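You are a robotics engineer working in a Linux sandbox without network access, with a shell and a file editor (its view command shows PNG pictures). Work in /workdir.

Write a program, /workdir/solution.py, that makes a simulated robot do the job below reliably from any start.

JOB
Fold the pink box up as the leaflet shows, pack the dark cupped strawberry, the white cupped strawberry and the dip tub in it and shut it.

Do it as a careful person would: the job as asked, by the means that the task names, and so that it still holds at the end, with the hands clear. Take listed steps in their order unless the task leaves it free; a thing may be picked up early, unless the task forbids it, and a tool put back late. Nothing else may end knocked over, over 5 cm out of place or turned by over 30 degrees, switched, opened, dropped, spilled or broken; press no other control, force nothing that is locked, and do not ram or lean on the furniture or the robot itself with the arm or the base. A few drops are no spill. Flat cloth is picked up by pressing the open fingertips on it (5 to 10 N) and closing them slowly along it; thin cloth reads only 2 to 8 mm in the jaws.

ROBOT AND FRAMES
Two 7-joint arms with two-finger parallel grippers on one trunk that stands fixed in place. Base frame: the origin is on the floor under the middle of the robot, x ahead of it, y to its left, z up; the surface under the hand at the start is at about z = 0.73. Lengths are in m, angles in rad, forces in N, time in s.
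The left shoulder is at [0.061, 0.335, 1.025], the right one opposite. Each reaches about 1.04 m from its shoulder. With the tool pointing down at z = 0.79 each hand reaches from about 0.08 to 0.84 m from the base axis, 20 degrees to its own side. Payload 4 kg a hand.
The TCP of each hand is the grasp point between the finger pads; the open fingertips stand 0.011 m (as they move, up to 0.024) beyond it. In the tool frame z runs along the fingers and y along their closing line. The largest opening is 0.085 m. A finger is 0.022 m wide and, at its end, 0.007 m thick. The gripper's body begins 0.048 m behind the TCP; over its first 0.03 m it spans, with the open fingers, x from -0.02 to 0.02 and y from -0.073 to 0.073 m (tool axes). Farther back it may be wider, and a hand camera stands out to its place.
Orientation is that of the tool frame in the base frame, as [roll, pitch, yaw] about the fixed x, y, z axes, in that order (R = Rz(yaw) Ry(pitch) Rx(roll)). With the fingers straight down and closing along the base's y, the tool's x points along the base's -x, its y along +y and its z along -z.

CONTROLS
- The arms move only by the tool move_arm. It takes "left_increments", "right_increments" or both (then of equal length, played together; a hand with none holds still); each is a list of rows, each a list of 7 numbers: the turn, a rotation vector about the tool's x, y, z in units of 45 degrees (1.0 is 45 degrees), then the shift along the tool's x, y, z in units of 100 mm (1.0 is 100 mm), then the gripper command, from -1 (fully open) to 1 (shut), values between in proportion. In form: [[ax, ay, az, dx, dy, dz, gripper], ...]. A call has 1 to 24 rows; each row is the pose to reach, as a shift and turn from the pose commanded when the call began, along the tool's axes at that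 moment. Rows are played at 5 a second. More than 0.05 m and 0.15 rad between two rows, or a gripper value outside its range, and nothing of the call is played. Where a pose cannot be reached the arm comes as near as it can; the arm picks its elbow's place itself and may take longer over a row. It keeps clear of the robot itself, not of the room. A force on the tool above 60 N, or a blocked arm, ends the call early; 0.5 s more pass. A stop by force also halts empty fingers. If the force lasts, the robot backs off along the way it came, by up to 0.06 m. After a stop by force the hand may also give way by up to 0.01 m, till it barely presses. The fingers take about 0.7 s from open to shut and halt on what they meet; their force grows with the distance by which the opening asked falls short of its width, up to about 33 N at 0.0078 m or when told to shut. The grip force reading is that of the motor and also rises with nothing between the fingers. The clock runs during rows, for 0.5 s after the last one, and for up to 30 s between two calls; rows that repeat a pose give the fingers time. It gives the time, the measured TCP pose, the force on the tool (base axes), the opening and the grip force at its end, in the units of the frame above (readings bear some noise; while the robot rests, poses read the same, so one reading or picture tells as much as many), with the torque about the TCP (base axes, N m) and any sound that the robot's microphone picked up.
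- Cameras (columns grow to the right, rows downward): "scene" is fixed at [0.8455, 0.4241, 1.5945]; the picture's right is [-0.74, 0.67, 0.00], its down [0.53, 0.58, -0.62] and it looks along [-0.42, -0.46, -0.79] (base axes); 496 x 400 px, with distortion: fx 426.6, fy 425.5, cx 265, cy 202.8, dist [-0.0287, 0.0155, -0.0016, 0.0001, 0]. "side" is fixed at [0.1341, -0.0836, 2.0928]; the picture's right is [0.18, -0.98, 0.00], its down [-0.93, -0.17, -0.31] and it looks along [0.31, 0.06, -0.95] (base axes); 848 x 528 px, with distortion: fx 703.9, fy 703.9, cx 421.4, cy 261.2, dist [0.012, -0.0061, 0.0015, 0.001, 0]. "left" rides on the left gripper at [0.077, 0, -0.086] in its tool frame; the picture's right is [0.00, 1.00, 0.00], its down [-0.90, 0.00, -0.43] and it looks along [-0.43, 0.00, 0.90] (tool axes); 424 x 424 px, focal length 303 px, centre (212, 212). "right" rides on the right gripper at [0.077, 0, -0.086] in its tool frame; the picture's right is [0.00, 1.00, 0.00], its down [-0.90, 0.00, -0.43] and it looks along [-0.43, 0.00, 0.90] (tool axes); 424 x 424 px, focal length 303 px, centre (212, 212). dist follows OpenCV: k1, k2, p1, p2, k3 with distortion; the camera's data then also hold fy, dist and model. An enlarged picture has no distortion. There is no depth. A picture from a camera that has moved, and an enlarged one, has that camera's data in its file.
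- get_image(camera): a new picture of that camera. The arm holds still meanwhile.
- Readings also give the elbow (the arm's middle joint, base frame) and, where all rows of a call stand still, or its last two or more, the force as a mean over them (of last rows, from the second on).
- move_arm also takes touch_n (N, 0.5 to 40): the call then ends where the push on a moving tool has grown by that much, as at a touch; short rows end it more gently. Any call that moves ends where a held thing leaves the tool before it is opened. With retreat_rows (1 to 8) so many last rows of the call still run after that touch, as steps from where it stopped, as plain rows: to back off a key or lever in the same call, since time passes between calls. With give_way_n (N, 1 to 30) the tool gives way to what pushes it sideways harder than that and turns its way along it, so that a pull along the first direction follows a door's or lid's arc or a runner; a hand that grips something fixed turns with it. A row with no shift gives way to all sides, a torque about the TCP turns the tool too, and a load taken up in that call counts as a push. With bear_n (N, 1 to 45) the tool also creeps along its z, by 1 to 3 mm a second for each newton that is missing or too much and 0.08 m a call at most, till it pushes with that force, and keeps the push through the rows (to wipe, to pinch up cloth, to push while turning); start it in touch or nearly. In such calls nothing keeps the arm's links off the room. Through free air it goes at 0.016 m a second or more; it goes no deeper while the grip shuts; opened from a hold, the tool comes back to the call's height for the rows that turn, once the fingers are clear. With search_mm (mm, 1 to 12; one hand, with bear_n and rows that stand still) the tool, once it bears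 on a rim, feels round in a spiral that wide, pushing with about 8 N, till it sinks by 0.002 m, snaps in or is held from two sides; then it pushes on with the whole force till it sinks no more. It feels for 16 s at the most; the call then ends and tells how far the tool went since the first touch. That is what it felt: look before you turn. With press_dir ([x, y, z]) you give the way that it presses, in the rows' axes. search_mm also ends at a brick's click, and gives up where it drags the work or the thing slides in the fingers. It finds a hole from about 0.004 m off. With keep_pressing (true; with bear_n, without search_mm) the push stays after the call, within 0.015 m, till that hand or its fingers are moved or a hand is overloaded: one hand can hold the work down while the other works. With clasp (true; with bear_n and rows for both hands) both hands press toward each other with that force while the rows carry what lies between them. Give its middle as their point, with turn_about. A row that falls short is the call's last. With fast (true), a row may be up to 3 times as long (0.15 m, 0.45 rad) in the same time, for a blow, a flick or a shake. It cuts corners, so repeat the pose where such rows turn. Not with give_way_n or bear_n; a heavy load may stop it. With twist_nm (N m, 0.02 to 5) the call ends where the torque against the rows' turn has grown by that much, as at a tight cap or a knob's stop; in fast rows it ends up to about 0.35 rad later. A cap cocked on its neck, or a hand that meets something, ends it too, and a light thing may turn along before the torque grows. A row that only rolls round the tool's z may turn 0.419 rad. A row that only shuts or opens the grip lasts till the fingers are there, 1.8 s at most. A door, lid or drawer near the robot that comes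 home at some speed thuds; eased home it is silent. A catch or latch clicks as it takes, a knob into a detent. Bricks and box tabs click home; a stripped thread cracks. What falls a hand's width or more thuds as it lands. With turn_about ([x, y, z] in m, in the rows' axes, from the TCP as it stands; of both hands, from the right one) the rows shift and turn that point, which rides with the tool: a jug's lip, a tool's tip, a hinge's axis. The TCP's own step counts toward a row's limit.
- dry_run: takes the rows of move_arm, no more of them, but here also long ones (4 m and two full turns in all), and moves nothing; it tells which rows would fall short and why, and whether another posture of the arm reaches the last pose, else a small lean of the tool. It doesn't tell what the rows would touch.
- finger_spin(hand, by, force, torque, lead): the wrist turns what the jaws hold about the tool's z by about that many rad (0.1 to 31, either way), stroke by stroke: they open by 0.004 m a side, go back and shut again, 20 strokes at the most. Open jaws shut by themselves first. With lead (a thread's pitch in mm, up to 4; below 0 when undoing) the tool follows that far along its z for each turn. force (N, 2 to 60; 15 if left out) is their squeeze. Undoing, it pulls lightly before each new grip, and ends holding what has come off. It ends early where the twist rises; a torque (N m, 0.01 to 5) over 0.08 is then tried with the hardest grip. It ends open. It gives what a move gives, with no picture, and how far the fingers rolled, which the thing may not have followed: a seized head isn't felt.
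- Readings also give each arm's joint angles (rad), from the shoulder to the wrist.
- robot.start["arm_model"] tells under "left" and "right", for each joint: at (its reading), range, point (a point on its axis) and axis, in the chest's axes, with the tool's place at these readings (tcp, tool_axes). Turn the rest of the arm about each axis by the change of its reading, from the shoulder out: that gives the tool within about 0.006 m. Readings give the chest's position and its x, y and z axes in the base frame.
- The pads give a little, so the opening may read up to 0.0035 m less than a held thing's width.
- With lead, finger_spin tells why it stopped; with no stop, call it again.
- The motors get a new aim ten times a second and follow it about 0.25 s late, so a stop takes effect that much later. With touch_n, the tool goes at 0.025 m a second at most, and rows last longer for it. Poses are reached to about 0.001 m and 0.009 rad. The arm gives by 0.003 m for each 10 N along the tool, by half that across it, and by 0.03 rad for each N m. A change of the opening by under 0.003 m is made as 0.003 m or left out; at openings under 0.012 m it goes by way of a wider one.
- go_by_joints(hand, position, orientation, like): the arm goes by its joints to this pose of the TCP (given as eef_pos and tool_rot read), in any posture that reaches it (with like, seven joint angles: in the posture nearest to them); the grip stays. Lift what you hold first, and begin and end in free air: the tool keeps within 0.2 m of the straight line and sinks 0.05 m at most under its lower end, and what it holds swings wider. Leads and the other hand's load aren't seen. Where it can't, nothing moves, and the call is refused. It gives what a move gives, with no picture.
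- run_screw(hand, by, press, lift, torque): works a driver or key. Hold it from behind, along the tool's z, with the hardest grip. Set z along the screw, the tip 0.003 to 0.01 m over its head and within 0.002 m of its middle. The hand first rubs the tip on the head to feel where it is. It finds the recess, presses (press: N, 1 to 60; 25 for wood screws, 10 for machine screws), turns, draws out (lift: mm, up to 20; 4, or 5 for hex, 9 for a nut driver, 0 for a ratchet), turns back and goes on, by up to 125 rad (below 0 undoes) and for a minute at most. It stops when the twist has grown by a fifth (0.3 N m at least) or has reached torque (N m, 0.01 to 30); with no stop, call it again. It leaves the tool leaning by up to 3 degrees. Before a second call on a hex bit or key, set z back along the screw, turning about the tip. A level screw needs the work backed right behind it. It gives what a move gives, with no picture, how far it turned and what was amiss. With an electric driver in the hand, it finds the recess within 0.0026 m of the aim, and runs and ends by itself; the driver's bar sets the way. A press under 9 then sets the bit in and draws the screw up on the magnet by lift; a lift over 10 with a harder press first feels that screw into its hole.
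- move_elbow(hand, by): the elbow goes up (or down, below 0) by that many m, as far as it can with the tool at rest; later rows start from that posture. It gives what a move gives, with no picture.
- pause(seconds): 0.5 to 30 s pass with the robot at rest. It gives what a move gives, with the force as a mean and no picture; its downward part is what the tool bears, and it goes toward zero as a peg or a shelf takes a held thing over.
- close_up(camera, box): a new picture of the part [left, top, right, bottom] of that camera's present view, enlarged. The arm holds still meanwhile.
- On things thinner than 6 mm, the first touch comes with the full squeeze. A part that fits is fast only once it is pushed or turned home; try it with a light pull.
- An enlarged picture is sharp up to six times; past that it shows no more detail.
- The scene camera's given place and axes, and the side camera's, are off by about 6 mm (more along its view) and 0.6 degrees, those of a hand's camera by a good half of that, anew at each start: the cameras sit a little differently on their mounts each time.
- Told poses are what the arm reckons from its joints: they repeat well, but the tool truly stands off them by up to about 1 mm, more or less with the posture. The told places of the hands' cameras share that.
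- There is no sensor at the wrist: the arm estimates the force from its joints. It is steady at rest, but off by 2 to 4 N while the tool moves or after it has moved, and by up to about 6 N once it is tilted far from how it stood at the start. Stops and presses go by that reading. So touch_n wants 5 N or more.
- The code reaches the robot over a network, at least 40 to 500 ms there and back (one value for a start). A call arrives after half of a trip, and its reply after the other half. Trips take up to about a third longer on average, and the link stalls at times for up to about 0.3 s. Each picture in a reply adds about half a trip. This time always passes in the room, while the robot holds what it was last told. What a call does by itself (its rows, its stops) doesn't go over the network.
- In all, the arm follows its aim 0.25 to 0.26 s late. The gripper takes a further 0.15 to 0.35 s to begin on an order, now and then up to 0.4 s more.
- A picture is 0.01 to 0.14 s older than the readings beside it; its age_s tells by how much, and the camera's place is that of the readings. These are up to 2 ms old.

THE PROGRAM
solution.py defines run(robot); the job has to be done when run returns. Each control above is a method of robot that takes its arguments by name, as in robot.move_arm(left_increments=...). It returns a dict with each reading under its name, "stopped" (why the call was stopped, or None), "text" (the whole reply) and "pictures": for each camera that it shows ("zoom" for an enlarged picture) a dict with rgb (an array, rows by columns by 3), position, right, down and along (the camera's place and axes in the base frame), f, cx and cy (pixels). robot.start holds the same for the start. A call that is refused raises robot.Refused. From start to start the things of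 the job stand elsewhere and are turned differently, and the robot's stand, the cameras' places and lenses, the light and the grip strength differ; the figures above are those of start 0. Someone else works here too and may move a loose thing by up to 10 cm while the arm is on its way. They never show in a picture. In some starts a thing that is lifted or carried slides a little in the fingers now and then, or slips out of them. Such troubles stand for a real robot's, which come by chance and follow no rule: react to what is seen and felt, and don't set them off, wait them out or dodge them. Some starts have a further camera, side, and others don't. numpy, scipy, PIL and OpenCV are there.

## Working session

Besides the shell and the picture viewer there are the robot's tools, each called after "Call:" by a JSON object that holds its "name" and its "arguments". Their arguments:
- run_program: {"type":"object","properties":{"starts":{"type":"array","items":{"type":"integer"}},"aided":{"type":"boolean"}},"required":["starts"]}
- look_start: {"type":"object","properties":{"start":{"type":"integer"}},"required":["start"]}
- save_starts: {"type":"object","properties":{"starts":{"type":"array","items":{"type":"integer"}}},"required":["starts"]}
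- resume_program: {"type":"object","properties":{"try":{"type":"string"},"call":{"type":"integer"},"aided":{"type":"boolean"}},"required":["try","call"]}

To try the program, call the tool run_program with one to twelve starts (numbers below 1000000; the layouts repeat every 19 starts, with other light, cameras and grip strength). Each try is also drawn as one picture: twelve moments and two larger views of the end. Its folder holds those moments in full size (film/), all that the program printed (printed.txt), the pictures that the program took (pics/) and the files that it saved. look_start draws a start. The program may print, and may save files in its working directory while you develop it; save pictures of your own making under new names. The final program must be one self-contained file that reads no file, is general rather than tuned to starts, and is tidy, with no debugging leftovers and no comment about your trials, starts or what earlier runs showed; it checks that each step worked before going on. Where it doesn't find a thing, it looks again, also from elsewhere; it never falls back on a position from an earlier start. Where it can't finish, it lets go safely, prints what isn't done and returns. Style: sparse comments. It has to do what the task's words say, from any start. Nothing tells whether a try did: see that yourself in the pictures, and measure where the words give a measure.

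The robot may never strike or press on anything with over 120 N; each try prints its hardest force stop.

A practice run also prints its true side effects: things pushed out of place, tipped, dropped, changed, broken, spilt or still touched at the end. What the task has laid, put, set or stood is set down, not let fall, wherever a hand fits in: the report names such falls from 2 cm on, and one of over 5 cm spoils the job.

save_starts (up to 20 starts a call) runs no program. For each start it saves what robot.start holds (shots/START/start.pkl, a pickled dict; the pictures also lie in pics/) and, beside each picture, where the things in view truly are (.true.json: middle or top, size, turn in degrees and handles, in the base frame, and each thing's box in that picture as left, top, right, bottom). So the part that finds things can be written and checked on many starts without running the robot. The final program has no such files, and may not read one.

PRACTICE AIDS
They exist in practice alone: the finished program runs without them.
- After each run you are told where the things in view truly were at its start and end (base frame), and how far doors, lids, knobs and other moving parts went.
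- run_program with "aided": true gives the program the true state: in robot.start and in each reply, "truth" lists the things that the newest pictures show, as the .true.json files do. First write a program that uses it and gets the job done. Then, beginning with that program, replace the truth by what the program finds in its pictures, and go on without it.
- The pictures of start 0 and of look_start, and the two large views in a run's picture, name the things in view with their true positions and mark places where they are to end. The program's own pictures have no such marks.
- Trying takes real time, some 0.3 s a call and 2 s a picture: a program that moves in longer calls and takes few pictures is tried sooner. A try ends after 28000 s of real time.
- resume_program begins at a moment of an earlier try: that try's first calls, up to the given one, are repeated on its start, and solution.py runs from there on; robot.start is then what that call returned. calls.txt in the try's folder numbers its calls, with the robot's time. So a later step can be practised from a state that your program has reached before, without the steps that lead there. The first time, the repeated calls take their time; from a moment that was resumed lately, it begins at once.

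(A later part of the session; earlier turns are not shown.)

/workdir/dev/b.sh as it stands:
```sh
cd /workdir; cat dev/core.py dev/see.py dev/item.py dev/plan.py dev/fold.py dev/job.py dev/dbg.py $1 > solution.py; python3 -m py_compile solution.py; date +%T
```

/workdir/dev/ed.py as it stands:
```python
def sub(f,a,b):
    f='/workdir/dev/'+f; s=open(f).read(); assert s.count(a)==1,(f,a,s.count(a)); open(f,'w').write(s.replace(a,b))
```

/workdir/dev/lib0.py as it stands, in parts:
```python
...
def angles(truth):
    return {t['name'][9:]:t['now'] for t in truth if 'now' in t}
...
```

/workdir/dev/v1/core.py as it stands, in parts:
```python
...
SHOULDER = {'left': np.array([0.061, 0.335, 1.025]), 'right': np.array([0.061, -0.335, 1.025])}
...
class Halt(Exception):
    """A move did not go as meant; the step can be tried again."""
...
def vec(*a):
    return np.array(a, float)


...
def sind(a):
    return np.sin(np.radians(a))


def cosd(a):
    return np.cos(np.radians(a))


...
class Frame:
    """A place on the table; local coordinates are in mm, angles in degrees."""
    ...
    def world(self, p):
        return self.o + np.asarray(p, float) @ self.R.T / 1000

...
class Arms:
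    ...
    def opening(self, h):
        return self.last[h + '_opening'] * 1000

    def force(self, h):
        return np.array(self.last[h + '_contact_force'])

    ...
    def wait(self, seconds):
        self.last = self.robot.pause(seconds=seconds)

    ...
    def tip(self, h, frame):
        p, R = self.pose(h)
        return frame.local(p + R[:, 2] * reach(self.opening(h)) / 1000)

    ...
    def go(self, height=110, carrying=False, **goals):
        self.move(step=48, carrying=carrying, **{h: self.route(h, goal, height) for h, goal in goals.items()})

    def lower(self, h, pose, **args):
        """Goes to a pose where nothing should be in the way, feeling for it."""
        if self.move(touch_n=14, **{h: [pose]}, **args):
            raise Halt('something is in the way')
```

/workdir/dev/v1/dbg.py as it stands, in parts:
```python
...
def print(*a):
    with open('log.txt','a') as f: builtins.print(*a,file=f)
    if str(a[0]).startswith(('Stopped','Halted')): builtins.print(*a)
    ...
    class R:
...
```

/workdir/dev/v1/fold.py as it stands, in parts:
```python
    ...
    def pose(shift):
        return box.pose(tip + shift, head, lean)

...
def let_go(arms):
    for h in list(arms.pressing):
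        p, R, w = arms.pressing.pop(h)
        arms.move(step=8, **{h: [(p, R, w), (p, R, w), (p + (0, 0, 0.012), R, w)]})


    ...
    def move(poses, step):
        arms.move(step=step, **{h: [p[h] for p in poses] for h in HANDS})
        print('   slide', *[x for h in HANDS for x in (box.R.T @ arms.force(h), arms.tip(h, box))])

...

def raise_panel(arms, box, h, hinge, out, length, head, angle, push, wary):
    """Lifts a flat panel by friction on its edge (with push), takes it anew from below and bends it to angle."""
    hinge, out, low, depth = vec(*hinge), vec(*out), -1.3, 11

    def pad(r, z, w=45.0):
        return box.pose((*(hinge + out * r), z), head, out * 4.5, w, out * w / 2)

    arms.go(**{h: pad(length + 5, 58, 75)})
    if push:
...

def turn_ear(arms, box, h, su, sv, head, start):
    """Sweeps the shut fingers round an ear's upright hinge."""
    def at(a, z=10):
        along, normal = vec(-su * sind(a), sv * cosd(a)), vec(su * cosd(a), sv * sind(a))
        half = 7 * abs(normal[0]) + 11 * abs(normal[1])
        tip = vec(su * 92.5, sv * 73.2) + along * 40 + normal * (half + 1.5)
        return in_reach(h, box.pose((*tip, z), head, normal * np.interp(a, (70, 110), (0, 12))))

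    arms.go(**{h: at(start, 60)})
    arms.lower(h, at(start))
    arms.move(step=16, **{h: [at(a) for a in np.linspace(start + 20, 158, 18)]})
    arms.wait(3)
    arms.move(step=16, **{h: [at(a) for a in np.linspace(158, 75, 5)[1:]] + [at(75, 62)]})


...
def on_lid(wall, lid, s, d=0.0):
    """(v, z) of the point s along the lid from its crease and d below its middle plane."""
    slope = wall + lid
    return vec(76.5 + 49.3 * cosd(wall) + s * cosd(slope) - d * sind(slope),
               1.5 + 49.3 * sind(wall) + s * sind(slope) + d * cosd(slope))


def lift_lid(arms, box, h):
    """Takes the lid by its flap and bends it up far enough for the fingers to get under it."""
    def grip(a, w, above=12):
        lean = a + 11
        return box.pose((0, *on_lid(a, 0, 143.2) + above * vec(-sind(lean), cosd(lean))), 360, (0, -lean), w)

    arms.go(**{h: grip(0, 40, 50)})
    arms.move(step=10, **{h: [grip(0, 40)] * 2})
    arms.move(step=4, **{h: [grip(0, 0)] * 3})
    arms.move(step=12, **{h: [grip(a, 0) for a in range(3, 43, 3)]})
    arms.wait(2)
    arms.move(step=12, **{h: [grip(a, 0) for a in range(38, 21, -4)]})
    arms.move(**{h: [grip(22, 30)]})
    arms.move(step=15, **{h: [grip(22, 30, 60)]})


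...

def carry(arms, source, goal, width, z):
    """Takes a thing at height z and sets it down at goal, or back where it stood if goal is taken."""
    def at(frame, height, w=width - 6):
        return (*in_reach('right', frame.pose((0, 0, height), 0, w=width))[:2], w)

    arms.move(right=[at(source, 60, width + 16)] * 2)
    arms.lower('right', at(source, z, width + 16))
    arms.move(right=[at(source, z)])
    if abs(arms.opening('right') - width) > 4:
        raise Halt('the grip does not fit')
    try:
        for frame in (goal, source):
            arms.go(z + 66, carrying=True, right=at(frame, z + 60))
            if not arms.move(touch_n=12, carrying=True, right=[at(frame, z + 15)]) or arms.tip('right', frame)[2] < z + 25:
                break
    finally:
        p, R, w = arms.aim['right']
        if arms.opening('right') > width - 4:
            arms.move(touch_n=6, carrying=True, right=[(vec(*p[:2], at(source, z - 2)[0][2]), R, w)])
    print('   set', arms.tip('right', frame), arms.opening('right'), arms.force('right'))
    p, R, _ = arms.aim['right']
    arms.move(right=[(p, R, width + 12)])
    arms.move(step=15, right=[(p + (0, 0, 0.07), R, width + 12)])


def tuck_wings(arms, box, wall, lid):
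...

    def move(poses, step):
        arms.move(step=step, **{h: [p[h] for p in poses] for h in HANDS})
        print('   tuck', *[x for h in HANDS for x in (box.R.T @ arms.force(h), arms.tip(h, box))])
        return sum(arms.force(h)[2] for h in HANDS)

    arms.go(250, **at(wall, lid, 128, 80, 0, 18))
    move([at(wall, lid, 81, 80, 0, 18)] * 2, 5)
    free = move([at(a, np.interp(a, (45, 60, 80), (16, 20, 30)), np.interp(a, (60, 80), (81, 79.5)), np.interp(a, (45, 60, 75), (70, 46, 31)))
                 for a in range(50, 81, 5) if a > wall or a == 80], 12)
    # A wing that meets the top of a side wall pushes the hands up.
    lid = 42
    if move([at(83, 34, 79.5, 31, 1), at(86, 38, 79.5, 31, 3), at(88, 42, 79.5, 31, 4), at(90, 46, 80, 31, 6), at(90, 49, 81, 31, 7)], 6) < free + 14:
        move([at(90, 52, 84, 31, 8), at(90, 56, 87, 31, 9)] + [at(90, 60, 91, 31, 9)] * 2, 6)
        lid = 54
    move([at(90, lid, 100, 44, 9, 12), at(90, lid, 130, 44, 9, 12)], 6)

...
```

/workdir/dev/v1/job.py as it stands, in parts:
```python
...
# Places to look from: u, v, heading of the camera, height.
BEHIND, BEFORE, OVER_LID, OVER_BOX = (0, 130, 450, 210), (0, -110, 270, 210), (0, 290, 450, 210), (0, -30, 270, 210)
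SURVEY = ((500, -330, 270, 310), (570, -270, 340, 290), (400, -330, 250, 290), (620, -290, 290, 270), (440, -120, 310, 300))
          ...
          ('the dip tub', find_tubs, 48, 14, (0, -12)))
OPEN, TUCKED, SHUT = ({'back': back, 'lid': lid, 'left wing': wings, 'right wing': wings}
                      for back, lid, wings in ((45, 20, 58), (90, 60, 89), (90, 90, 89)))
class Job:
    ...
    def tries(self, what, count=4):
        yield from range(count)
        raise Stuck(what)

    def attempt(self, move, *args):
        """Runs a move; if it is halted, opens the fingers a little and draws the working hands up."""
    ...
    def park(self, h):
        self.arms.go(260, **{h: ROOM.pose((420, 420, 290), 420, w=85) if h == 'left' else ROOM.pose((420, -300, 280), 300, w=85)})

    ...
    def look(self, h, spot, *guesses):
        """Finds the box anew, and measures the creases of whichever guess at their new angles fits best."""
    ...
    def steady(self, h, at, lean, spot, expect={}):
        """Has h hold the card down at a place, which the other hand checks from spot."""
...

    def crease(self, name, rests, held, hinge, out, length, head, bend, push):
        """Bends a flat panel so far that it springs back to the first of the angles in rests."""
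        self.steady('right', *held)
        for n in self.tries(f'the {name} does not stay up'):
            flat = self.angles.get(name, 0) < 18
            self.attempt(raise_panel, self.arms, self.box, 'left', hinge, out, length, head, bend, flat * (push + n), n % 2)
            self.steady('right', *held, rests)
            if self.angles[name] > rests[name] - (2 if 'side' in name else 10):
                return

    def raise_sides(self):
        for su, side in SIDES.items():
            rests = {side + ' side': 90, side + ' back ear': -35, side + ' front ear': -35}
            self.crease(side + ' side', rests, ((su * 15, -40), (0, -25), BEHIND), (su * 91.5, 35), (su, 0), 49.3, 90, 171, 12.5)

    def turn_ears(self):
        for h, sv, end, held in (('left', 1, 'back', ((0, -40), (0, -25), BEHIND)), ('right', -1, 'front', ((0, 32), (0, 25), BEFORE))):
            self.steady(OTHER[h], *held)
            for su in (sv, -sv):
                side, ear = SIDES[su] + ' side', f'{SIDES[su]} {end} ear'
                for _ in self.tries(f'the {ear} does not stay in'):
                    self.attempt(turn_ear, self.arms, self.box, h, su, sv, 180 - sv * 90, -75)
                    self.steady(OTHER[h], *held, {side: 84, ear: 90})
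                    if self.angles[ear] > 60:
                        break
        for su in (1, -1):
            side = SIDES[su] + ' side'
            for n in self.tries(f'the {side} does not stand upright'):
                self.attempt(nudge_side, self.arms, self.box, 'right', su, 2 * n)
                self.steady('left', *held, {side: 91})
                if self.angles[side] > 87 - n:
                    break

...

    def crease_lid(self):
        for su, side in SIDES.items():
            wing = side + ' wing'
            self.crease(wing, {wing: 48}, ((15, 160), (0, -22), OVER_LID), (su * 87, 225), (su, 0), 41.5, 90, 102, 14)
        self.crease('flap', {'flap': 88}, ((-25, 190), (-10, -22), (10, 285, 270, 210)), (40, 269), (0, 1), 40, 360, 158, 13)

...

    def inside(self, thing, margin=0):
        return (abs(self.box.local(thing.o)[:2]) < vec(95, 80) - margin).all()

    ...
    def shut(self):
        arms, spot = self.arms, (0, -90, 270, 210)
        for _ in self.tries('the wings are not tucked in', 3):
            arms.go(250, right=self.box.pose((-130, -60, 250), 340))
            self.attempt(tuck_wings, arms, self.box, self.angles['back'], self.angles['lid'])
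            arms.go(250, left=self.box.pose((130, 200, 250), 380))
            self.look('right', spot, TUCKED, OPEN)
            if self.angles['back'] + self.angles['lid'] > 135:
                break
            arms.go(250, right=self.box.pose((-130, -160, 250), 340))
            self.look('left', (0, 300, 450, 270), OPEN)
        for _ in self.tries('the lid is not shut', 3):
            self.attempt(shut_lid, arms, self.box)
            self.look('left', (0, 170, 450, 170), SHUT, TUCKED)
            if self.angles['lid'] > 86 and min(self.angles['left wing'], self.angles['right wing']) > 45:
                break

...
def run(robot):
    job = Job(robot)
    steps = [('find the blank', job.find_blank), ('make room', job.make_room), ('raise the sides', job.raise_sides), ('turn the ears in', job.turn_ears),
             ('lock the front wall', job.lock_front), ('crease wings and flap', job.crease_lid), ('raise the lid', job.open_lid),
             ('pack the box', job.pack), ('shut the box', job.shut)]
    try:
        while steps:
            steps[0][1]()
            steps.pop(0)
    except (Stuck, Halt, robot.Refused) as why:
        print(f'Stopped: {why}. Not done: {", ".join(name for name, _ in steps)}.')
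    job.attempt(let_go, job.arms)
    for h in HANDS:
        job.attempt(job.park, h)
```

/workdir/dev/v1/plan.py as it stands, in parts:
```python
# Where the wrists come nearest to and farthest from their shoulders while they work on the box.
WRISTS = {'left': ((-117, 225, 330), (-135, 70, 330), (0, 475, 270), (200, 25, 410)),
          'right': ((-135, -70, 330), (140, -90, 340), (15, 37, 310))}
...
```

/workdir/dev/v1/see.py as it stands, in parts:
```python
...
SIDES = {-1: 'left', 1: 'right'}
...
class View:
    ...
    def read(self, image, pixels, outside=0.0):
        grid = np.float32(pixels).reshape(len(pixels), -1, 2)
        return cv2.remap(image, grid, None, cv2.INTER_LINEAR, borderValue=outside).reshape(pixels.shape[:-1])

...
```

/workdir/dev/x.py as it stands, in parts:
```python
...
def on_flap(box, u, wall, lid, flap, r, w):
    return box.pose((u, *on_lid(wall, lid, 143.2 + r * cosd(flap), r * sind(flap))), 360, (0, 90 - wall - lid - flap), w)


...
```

View /workdir/view/m.png

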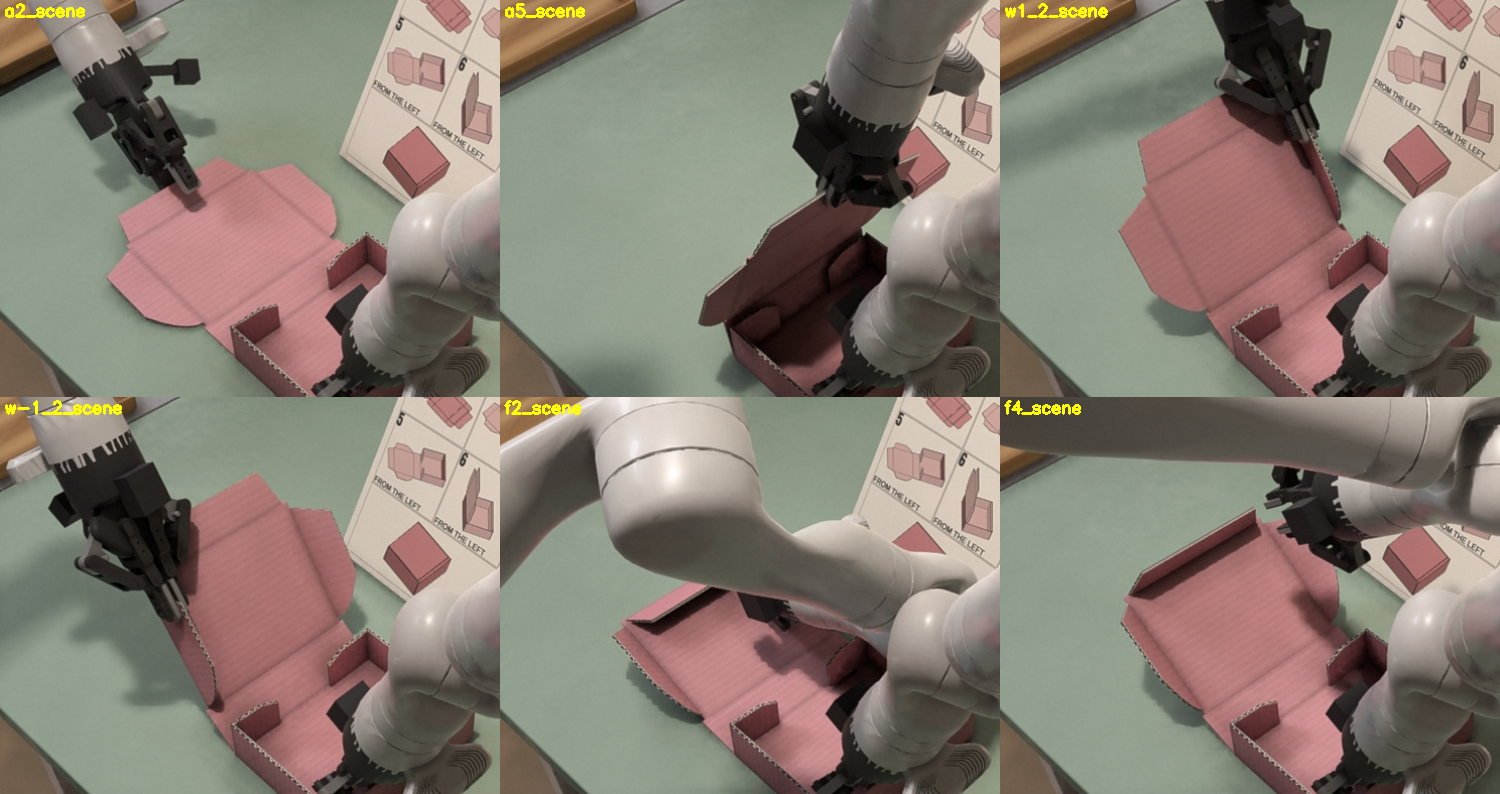

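View /workdir/view/all_side.png

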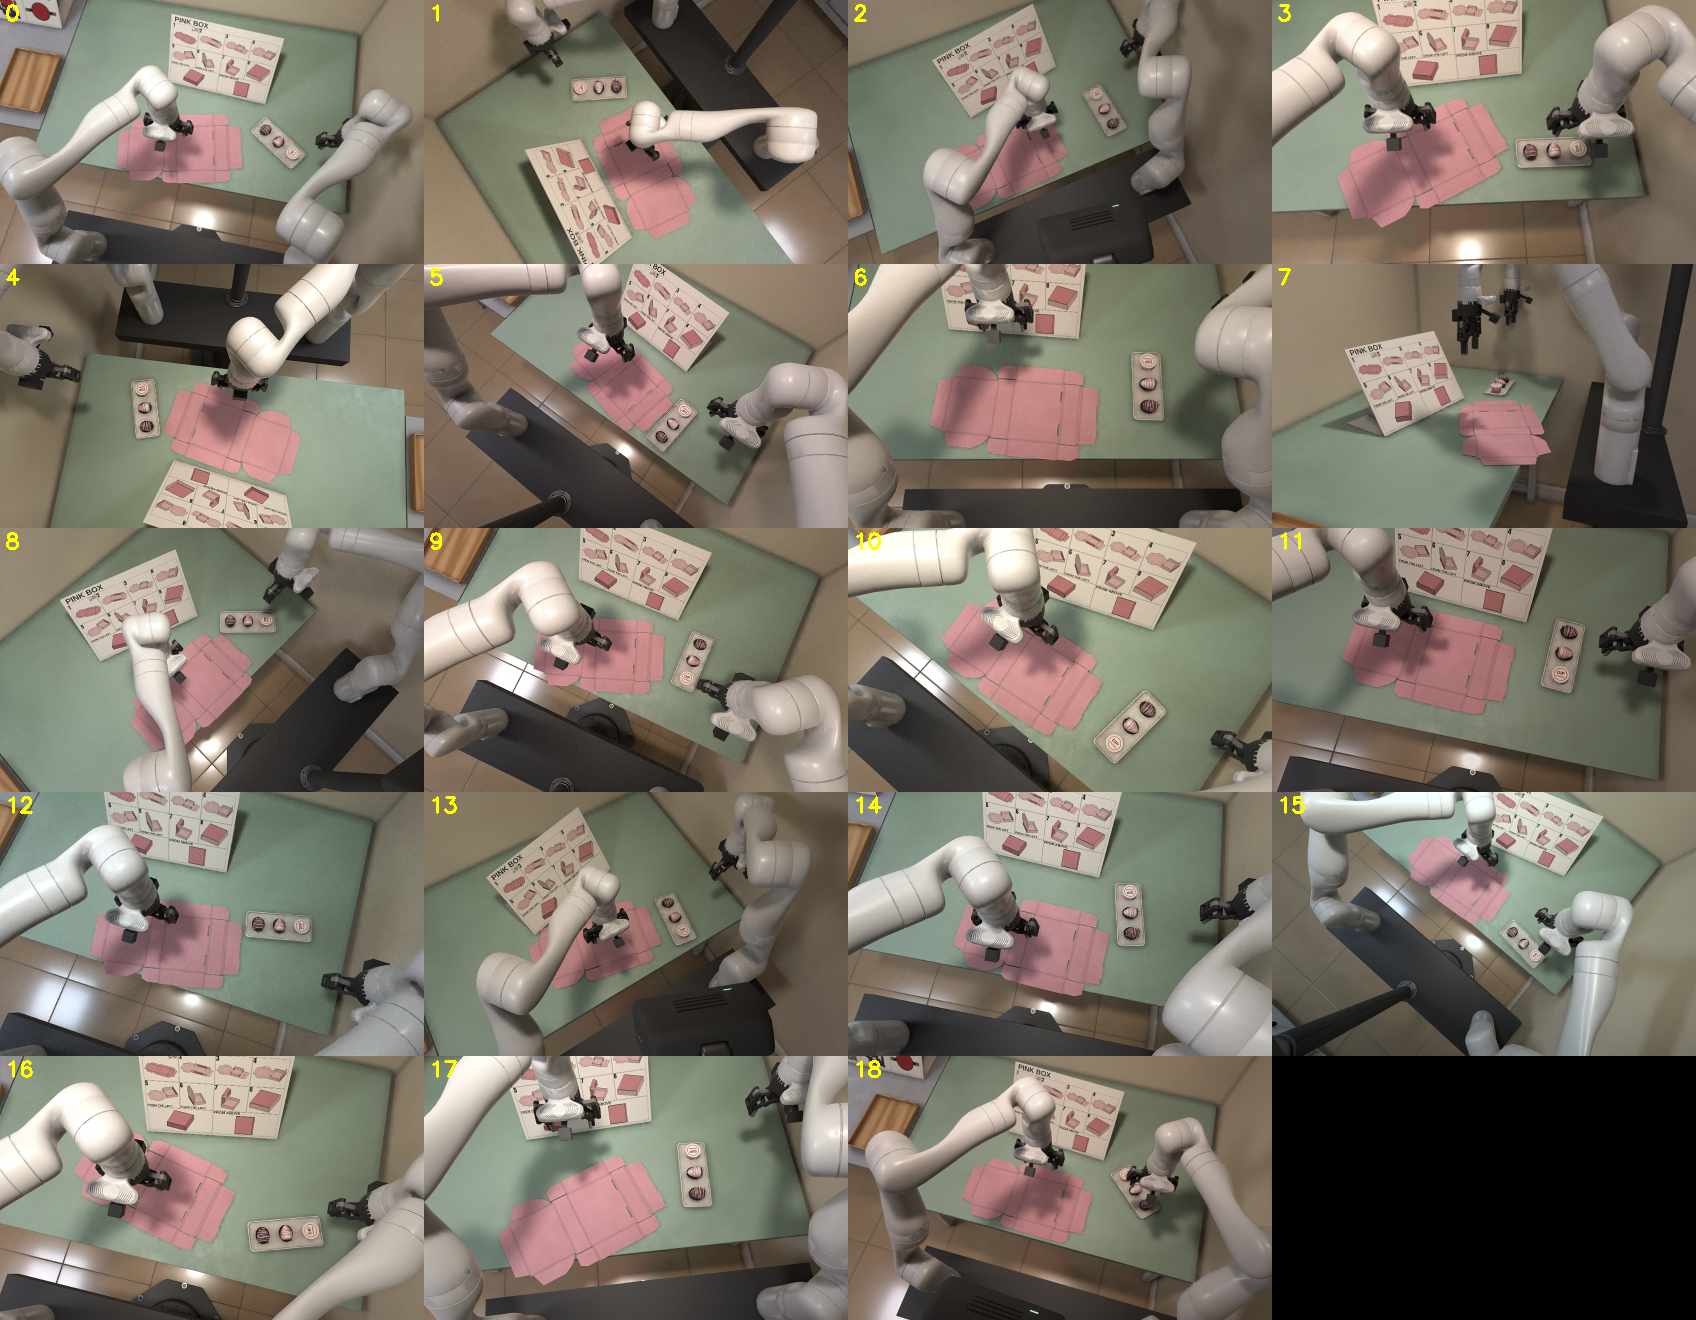

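```bash
cd /workdir; cat dev/ed.py dev/off.py dev/lg.sh; ls shots | head -30; grep -h "place" runs/064*/log.txt
```

```text
def sub(f,a,b):
    f='/workdir/dev/'+f; s=open(f).read(); assert s.count(a)==1,(f,a,s.count(a)); open(f,'w').write(s.replace(a,b))
# offline helpers
import pickle,glob,time,json
exec(open('/workdir/dev/core.py').read()); exec(open('/workdir/dev/see.py').read()); exec(open('/workdir/dev/item.py').read())
_d=open('/workdir/dev/dbg.py').read(); exec(_d[_d.index('PIV='):_d.index('def snap')])
from PIL import Image
np.set_printoptions(precision=2,suppress=True,linewidth=170)
NAMES={'front wall':'front','wall top':'rim','inner wall':'inner','back wall':'back','lid flap':'flap','left lid wing':'left wing','right lid wing':'right wing'}
def true_angles(truth): return {NAMES.get(t['name'][9:],t['name'][9:]):t['now'] for t in truth if 'now' in t}
def err(b,t): return np.r_[t.local(b.o)[:2],(b.yaw-t.yaw+180)%360-180]
def draw(v,box,angles,span=3):
    im=np.array(v.picture['rgb']); im=cv2.resize(im,None,fx=2,fy=2)
    for o in faces(angles,box.local(v.eye)): cv2.polylines(im,[np.int32((v.project(box.world(o))*2+.5)*16)],True,(0,255,255),1,cv2.LINE_AA,4)
    for p in v.edges(box,angles,span)[1]: cv2.circle(im,tuple(np.int32(p*2+1)),2,(0,0,255),-1)
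    return im
def mont(ims,cols,w=None):
    h0,w0=ims[0].shape[:2]; w=w or w0; h=h0*w//w0
    m=np.zeros((h*((len(ims)+cols-1)//cols),w*cols,3),np.uint8)
    for i,im in enumerate(ims): m[h*(i//cols):h*(i//cols+1),w*(i%cols):w*(i%cols+1)]=cv2.resize(im,(w,h),interpolation=cv2.INTER_AREA)
    Image.fromarray(m).save('/workdir/view/m.png')
# condensed logs: sh dev/lg.sh RUN [width]
for d in /workdir/runs/$1*; do echo == $(basename $d); sed -E 's/  +/ /g; s/\[ /[/g; s/ rim=90\/[78].//; s/ inner=89\/[91]...?//' $d/log.txt | grep -vE "look 0.[6-9]. ?err [^=]*$| cal 0.[6-9]|hold \[| bent | pinch | down | slide | edge | lifted |as much as was asked| trim " | sed -E 's/ err \[[^]]*\]//' | cut -c1-${2:-110}; done
0
1
10
11
12
13
14
15
16
17
18
2
3
4
5
6
7
8
9
   place 525 26 [28. 20.] 0
   place 56 15 [12. 20.] 0
   place 1121 15 [-28.  12.] -5
   place 70 3 [-4.  4.] -5
   place 22385 43 [44. 28.] -5
   place 1413 13 [-4. 20.] -10
   place 3 5 [  4. -12.] -5
   place 0 1 [-4. -4.] 0
   place 244 21 [28. 20.] 0
   place 1106 11 [ 28. -12.] 5
   place 27 2 [12. -4.] 5
   place 2560 4 [12. -4.] -5
   place 10 1 [ 4. -4.] -5
   place 899 417 [-4. 92.] 0
   place 443 319 [-12.  44.] -5
   place 1112 14 [-20.  20.] -5
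   place 91 3 [-12.   4.] -5
   place 658 356 [-12.  92.] 0
```

```bash
cd /workdir; python3 - <<'E'
exec(open('dev/ed.py').read())
s=open('dev/fold.py').read()
a=s.index("def lift_lid(arms, box, h):"); b=s.index("def carry(arms")
s=s[:a]+'''def on_flap(box, u, wall, lid, flap, r, w=0.0):
    """Tool pose in the plane of the flap, with the fingertips r from its crease."""
    return box.pose((u, *on_lid(wall, lid, 143.2 + r * cosd(flap), r * sind(flap))), 360, (0, 90 - wall - lid - flap), w)


def pinch(arms, h, pose):
    arms.move(step=12, **{h: [pose] * 2})
    arms.move(**{h: [(*pose[:2], 0)] * 3})
    print('   pinched', round(arms.opening(h), 1), arms.force(h))
    if not 1 < arms.opening(h) < 6:
        raise Halt('the card is not between the fingers')


def scoop_lid(arms, box, h, push):
    """Lifts the flat lid by friction on its edge till a gap stays under it, and slips a finger into that."""
    length, low = 232.5, -1.3

    def pad(r, a=0.0, z=low, lean=4.5, w=75.0):
        return box.pose((0, 76.5 + r * cosd(a), z + r * sind(a)), 360, (0, lean), w, (0, w / 2))

    arms.go(**{h: pad(length + 5, 0, 50)})
    arms.lower(h, pad(length + 5, 0, 6))
    arms.move(step=5, **{h: [pad(length + 4, 0, low + 0.6), pad(length + 1)] + [pad(length - 4)] * 2})
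    edge = arms.tip(h, box)[1] - 76.5 + 37.5
    print('   edge', round(edge, 1), box.R.T @ arms.force(h), arms.tip(h, box))
    arms.move(step=10, **{h: [pad(edge - push - max(0, a - 16) / 6, a) for a in np.r_[0:4, 4:33:2]]})
    arms.move(step=14, **{h: [pad(edge - push + 14 - a / 2, a) for a in range(28, 7, -4)] + [pad(edge + 10, 0, 16, 45, 60)]})
    arms.move(step=6, **{h: [pad(edge + 6, 0, 6, 45, 60)] * 2 + [pad(edge - 10, 0, 6, 45, 60)]})
    arms.move(step=10, **{h: [pad(edge - 10 - 12 * t * t, 22 * t, 6 - 7 * t, 45 + 17 * t, 60 - 20 * t) for t in np.linspace(0, 1, 14)]})


def raise_lid(arms, box, h, wall, lid, push):
    """Takes the lid by its flap, stands the back wall up, and bends the lid's own crease."""
    def carry(*corners):
        way = np.concatenate([np.linspace(a, b, 12) for a, b in zip(corners, corners[1:])])
        arms.move(step=16, carrying=True, **{h: [on_flap(box, 0, *angles, 0, 18) for angles in way]})

    if wall + lid < 22:
        scoop_lid(arms, box, h, push)
        wall, lid, w = 11, 19, 20
    else:
        arms.go(270, **{h: on_flap(box, 0, wall, lid, 0, 65, w := 44)})
    pinch(arms, h, on_flap(box, 0, wall, lid, 0, 18, w))
    carry((wall, lid), (45, 22), (92, 22))
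    arms.wait(3)
    carry((92, 22), (55, 37))
    arms.wait(3)
    carry((55, 37), (42, 18))
    arms.move(**{h: [on_flap(box, 0, 42, 18, 0, 18, 30)]})
    arms.move(step=15, **{h: [on_flap(box, 0, 42, 18, 0, 65, 30)]})


def fold_wing(arms, box, h, su, wall, lid, wing):
    """Pinches a wing from the top of the raised lid and turns it about its crease."""
    def at(a, s=106, w=0.0):
        return box.pose((su * 87, *on_lid(wall, lid, s)), 360 - su * a, (0, 90 - wall - lid), w, vec(-su * cosd(a), sind(a)) * 27)

    arms.go(240, **{h: at(wing, 200, 44)})
    pinch(arms, h, at(wing, 106, 44))
    arms.move(carrying=True, **{h: [at(a) for a in np.r_[np.linspace(wing, 100, 16), np.linspace(100, 49, 8)]]})
    arms.move(**{h: [at(49, 106, 20)]})
    arms.move(step=15, **{h: [at(49, 200, 20)]})


def fold_flap(arms, box, h, wall, lid, flap):
    """Pinches the flap and folds it over; the lid swings back meanwhile, which keeps the hand above the box."""
    def at(angles, r=16, w=0.0):
        return on_flap(box, 50, *angles, r, w)

    start, low, bent, rest = (wall, lid, flap), (4, 10, 115), (4, 10, 142), (18, 16, 85)
    arms.go(240, **{h: at(start, 65, 44)})
    pinch(arms, h, at(start, 16, 44))
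    arms.move(step=16, carrying=True, **{h: [at(a) for a in np.r_[np.linspace(start, low, 18), np.linspace(low, bent, 6)]]})
    arms.wait(4)
    arms.move(step=16, carrying=True, **{h: [at(a) for a in np.linspace(bent, rest, 10)]})
    arms.move(**{h: [at(rest, 16, 20)]})
    arms.move(step=15, **{h: [at(rest, 60, 20)]})


def push_lid(arms, box, h):
    """Pushes the lid up from behind till the back wall stands."""
    def behind(wall, lid, lean):
        m = min(lean, 90 - wall - lid)
        return box.pose((0, *(on_lid(wall, lid, 143.2, -1.5) - 22 * vec(sind(m), cosd(m)))), 90, (0, lean), off=(0, -11))

    arms.go(230, **{h: box.pose((0, 300, 55), 90, (0, 30), off=(0, -11))})
    arms.move(step=14, **{h: [behind(a, 16, np.interp(a, (10, 50, 90), (35, 20, 10))) for a in range(10, 91, 4)]})
    arms.move(step=12, **{h: [behind(90, a, 10) for a in range(20, 37, 4)]})
    arms.wait(4)
    way = [behind(90 - a, 36 - a / 2, 10) for a in range(8, 49, 8)]
    arms.move(step=20, **{h: way + [box.pose((0, 250, 200), 90, (0, 10))] * 2})


'''+s[b:]
s=s.replace("np.interp(a, (45, 60, 80), (16, 20, 30))","np.interp(a, (45, 60, 80), (19, 21, 30))")
open('dev/fold.py','w').write(s)

s=open('dev/job.py').read()
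a=s.index("    def crease(self, name"); b=s.index("    def turn_ears")
s=s[:a]+'''    def raise_sides(self):
        for su, side in SIDES.items():
            name, held = side + ' side', ('right', (su * 15, -40), (0, -25), BEHIND)
            self.steady(*held)
            for n in self.tries(f'the {name} does not stay up'):
                flat = self.angles.get(name, 0) < 18
                self.attempt(raise_side, self.arms, self.box, 'left', su, flat * (12.5 + n), n % 2)
                self.steady(*held, {name: 90, side + ' back ear': -35, side + ' front ear': -35})
                if self.angles[name] > 88:
                    break

'''+s[b:]
a=s.index("    def crease_lid(self)"); b=s.index("    def inside(self")
s=s[:a]+'''    def lid_angles(self, *names):
        return [max(0, self.angles.get(name, 0)) for name in ('back', 'lid', *names)]

    def open_lid(self):
        self.steady(*LID_HOLD, OVER_LID)
        for n in self.tries('the lid does not stay up'):
            self.attempt(raise_lid, self.arms, self.box, 'left', *self.lid_angles(), 4 + n / 2)
            self.steady(*LID_HOLD, BEHIND_LID, RAISED)
            if self.angles['back'] > 30:
                break

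    def fold_lid(self):
        for su in (1, -1):
            wing = SIDES[su] + ' wing'
            for _ in self.tries(f'the {wing} does not stay folded'):
                self.attempt(fold_wing, self.arms, self.box, 'left', su, *self.lid_angles(wing))
                self.steady(*LID_HOLD, BEHIND_LID, {**RAISED, wing: 49})
                if self.angles[wing] > 38:
                    break
        for _ in self.tries('the flap does not stay folded'):
            if self.angles.get('flap', 0) < 68:
                self.attempt(fold_flap, self.arms, self.box, 'left', *self.lid_angles('flap'))
            self.attempt(push_lid, self.arms, self.box, 'left')
            self.steady(*LID_HOLD, BEHIND_LID, {**RAISED, 'flap': 85})
            if self.angles['flap'] >= 68 and self.angles['back'] > 33:
                break
        let_go(self.arms)
        self.park('left')

'''+s[b:]
s=s.replace("BEHIND, BEFORE, OVER_LID, OVER_BOX = (0, 130, 450, 210), (0, -110, 270, 210), (0, 290, 450, 210), (0, -30, 270, 210)",
"BEHIND, BEFORE, OVER_BOX = (0, 130, 450, 210), (0, -110, 270, 210), (0, -30, 270, 210)\nOVER_LID, BEHIND_LID = (0, 200, 450, 210), (0, 300, 450, 290)")
s=s.replace("OPEN, TUCKED, SHUT = (","LID_HOLD = ('right', (-30, -27), (0, -25))\nRAISED = {'back': 42, 'lid': 19}\nOPEN, TUCKED, SHUT = (")
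s=s.replace("self.look('left', (0, 300, 450, 270), OPEN)","self.look('left', BEHIND_LID, OPEN)")
s=s.replace("('crease wings and flap', job.crease_lid), ('raise the lid', job.open_lid),","('raise the lid', job.open_lid), ('fold wings and flap', job.fold_lid),")
open('dev/job.py','w').write(s)

s=open('dev/fold.py').read()
a=s.index("def raise_panel("); b=s.index("def turn_ear(")
s=s[:a]+'''def raise_side(arms, box, h, su, push, wary):
    """Lifts a flat side by friction on its edge (with push), takes it anew from below and bends it far over."""
    length, low, depth = 49.3, -1.3, 11

    def pad(r, z, w=45.0):
        return box.pose((su * (91.5 + r), 35, z), 90, (su * 4.5, 0), w, (su * w / 2, 0))

    arms.go(**{h: pad(length + 5, 58, 75)})
    if push:
        arms.lower(h, pad(length + 5, 8, 75))
        # Where the table ends just beyond the card, the finger has to come in above its edge.
        for z in (low, 1)[wary:]:
            way = [pad(length + 4, z + 0.6, 75), pad(length + 1, z, 75), pad(length - 1, z, 75)]
            arms.move(step=4, **{h: way + [pad(length - 4, low, 75)] * 2})
            edge = su * arms.tip(h, box)[0] - 91.5 + 37.5
            print('   edge', round(edge, 1), box.R.T @ arms.force(h), arms.tip(h, box))
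            if edge < length + 1.2:
                break
        way = [pad(edge - push / 2, low, 75), pad(edge - push, low, 75)]
        for a in range(0, 56, 6):
            r = edge - push * np.interp(a, (20, 50), (1, 0.5))
            way.append(pad(r * cosd(a), low + r * sind(a), 75))
        arms.move(**{h: way})
        print('   lifted', box.R.T @ arms.force(h), arms.tip(h, box))
        arms.move(step=12, **{h: [pad(length * cosd(30) + 2, length * sind(50), 70), pad(length + 3, length * sind(35), 55)]})
    way = [pad(length + 3, 2, 55), pad(length, 2, 55)]
    for a in range(26, 91, 8):
        overlap, w = np.interp(a, (26, 66), (20, depth)), np.interp(a, (55, 90), (55, 45))
        way.append(pad(length * cosd(a) + 1.5 * sind(a), max(2, length * sind(a) + 1.5 - overlap), w))
    r = length - depth
    over = [pad(r * cosd(a) + 1.5 * sind(a), r * sind(a) + 1.5 - 1.5 * cosd(a)) for a in np.linspace(90, 171, 9)[1:]]
    arms.move(step=12, **{h: way + over})
    # The ears meet the base and resist, so the arm gives; this makes up for it.
    for _ in range(2):
        print('   miss', box.R.T @ arms.force(h), arms.tip(h, box))
        miss = np.clip(pad(-39, 15)[0] - arms.pose(h)[0], -0.006, 0.006)
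        arms.move(step=4, **{h: [(arms.aim[h][0] + miss, *over[-1][1:])] * 2})
    arms.wait(4)
    print('   bent', box.R.T @ arms.force(h), arms.tip(h, box))
    arms.move(**{h: over[-2::-2] + [pad(10, r + 2), pad(14, length + 12)]})


'''+s[b:]
open('dev/fold.py','w').write(s)
sub('plan.py',"{'left': ((-117, 225, 330), (-135, 70, 330), (0, 475, 270), (200, 25, 410)),","{'left': ((-135, 70, 330), (-114, 330, 400), (0, 590, 240), (0, -120, 500), (50, -50, 200), (200, 25, 410)),")
E
sh dev/b.sh
cat > /tmp/w.py <<'E'
exec(open('/workdir/dev/off.py').read()); exec(open('/workdir/dev/plan.py').read())
import glob
for d in sorted(glob.glob('/workdir/runs/06[14]_*')):
    fs=sorted(glob.glob(d+'/v*.pkl'))
    b=Frame(*pickle.load(open(fs[15],'rb'))['box'])
    print(d[14:],round(b.x,3),round(b.y,3),round(b.yaw),[ (np.linalg.norm(b.world(p)-SHOULDER[h],axis=1)*1000).round() for h,p in WRISTS.items()])
E
python3 /tmp/w.py
```

```text
06:18:14
061_start26 0.478 0.061 3 [array([351., 310., 504., 613., 577., 671.]), array([430., 643., 611.])]
061_start31 0.538 0.082 5 [array([390., 359., 547., 646., 616., 716.]), array([485., 711., 668.])]
061_start32 0.427 -0.069 -7 [array([401., 318., 477., 663., 624., 706.]), array([311., 521., 489.])]
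061_start35 0.51 0.063 -12 [array([377., 425., 649., 611., 597., 720.]), array([469., 635., 639.])]
061_start36 0.478 0.117 3 [array([321., 321., 537., 580., 548., 652.]), array([473., 674., 652.])]
061_start38 0.508 0.036 10 [array([396., 295., 446., 660., 616., 692.]), array([431., 677., 613.])]
061_start39 0.476 0.067 -10 [array([344., 384., 609., 588., 568., 686.]), array([449., 611., 617.])]
061_start41 0.555 0.073 11 [array([414., 336., 495., 674., 637., 723.]), array([490., 738., 672.])]
061_start42 0.454 -0.011 -10 [array([374., 354., 552., 629., 600., 702.]), array([374., 558., 547.])]
061_start44 0.437 0.094 -10 [array([298., 355., 591., 545., 522., 641.]), array([449., 591., 610.])]
064_start1015 0.489 0.033 -1 [array([375., 339., 529., 633., 601., 698.]), array([420., 631., 601.])]
064_start123456 0.419 -0.075 -6 [array([401., 309., 463., 664., 623., 702.]), array([300., 513., 479.])]
064_start2005 0.449 0.097 -7 [array([306., 350., 581., 555., 531., 646.]), array([453., 611., 620.])]
064_start3013 0.512 0.108 -2 [array([355., 381., 599., 602., 580., 695.]), array([492., 684., 670.])]
064_start40009 0.418 -0.07 -3 [array([400., 287., 429., 664., 618., 690.]), array([299., 523., 480.])]
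064_start50004 0.497 0.097 4 [array([347., 330., 534., 605., 574., 675.]), array([468., 680., 650.])]
064_start60020 0.461 0.101 -4 [array([313., 341., 567., 566., 539., 651.]), array([458., 633., 630.])]Traceback (most recent call last):
  File "/tmp/w.py", line 5, in <module>
    b=Frame(*pickle.load(open(fs[15],'rb'))['box'])
                              ~~^^^^
IndexError: list index out of range
```

```bash
cd /workdir
python3 -c "
print([ (s,s%19) for s in (1015,2005,3013,40009,50004,60020,700010,800027,900004,123456)])
print([ (s,s%19) for s in (1900,2851,3802,4753,5704,6655,7606,8557,9509,10466,11417)])"
```

```text
[(1015, 8), (2005, 10), (3013, 11), (40009, 14), (50004, 15), (60020, 18), (700010, 12), (800027, 13), (900004, 12), (123456, 13)]
[(1900, 0), (2851, 1), (3802, 2), (4753, 3), (5704, 4), (6655, 5), (7606, 6), (8557, 7), (9509, 9), (10466, 16), (11417, 17)]
```

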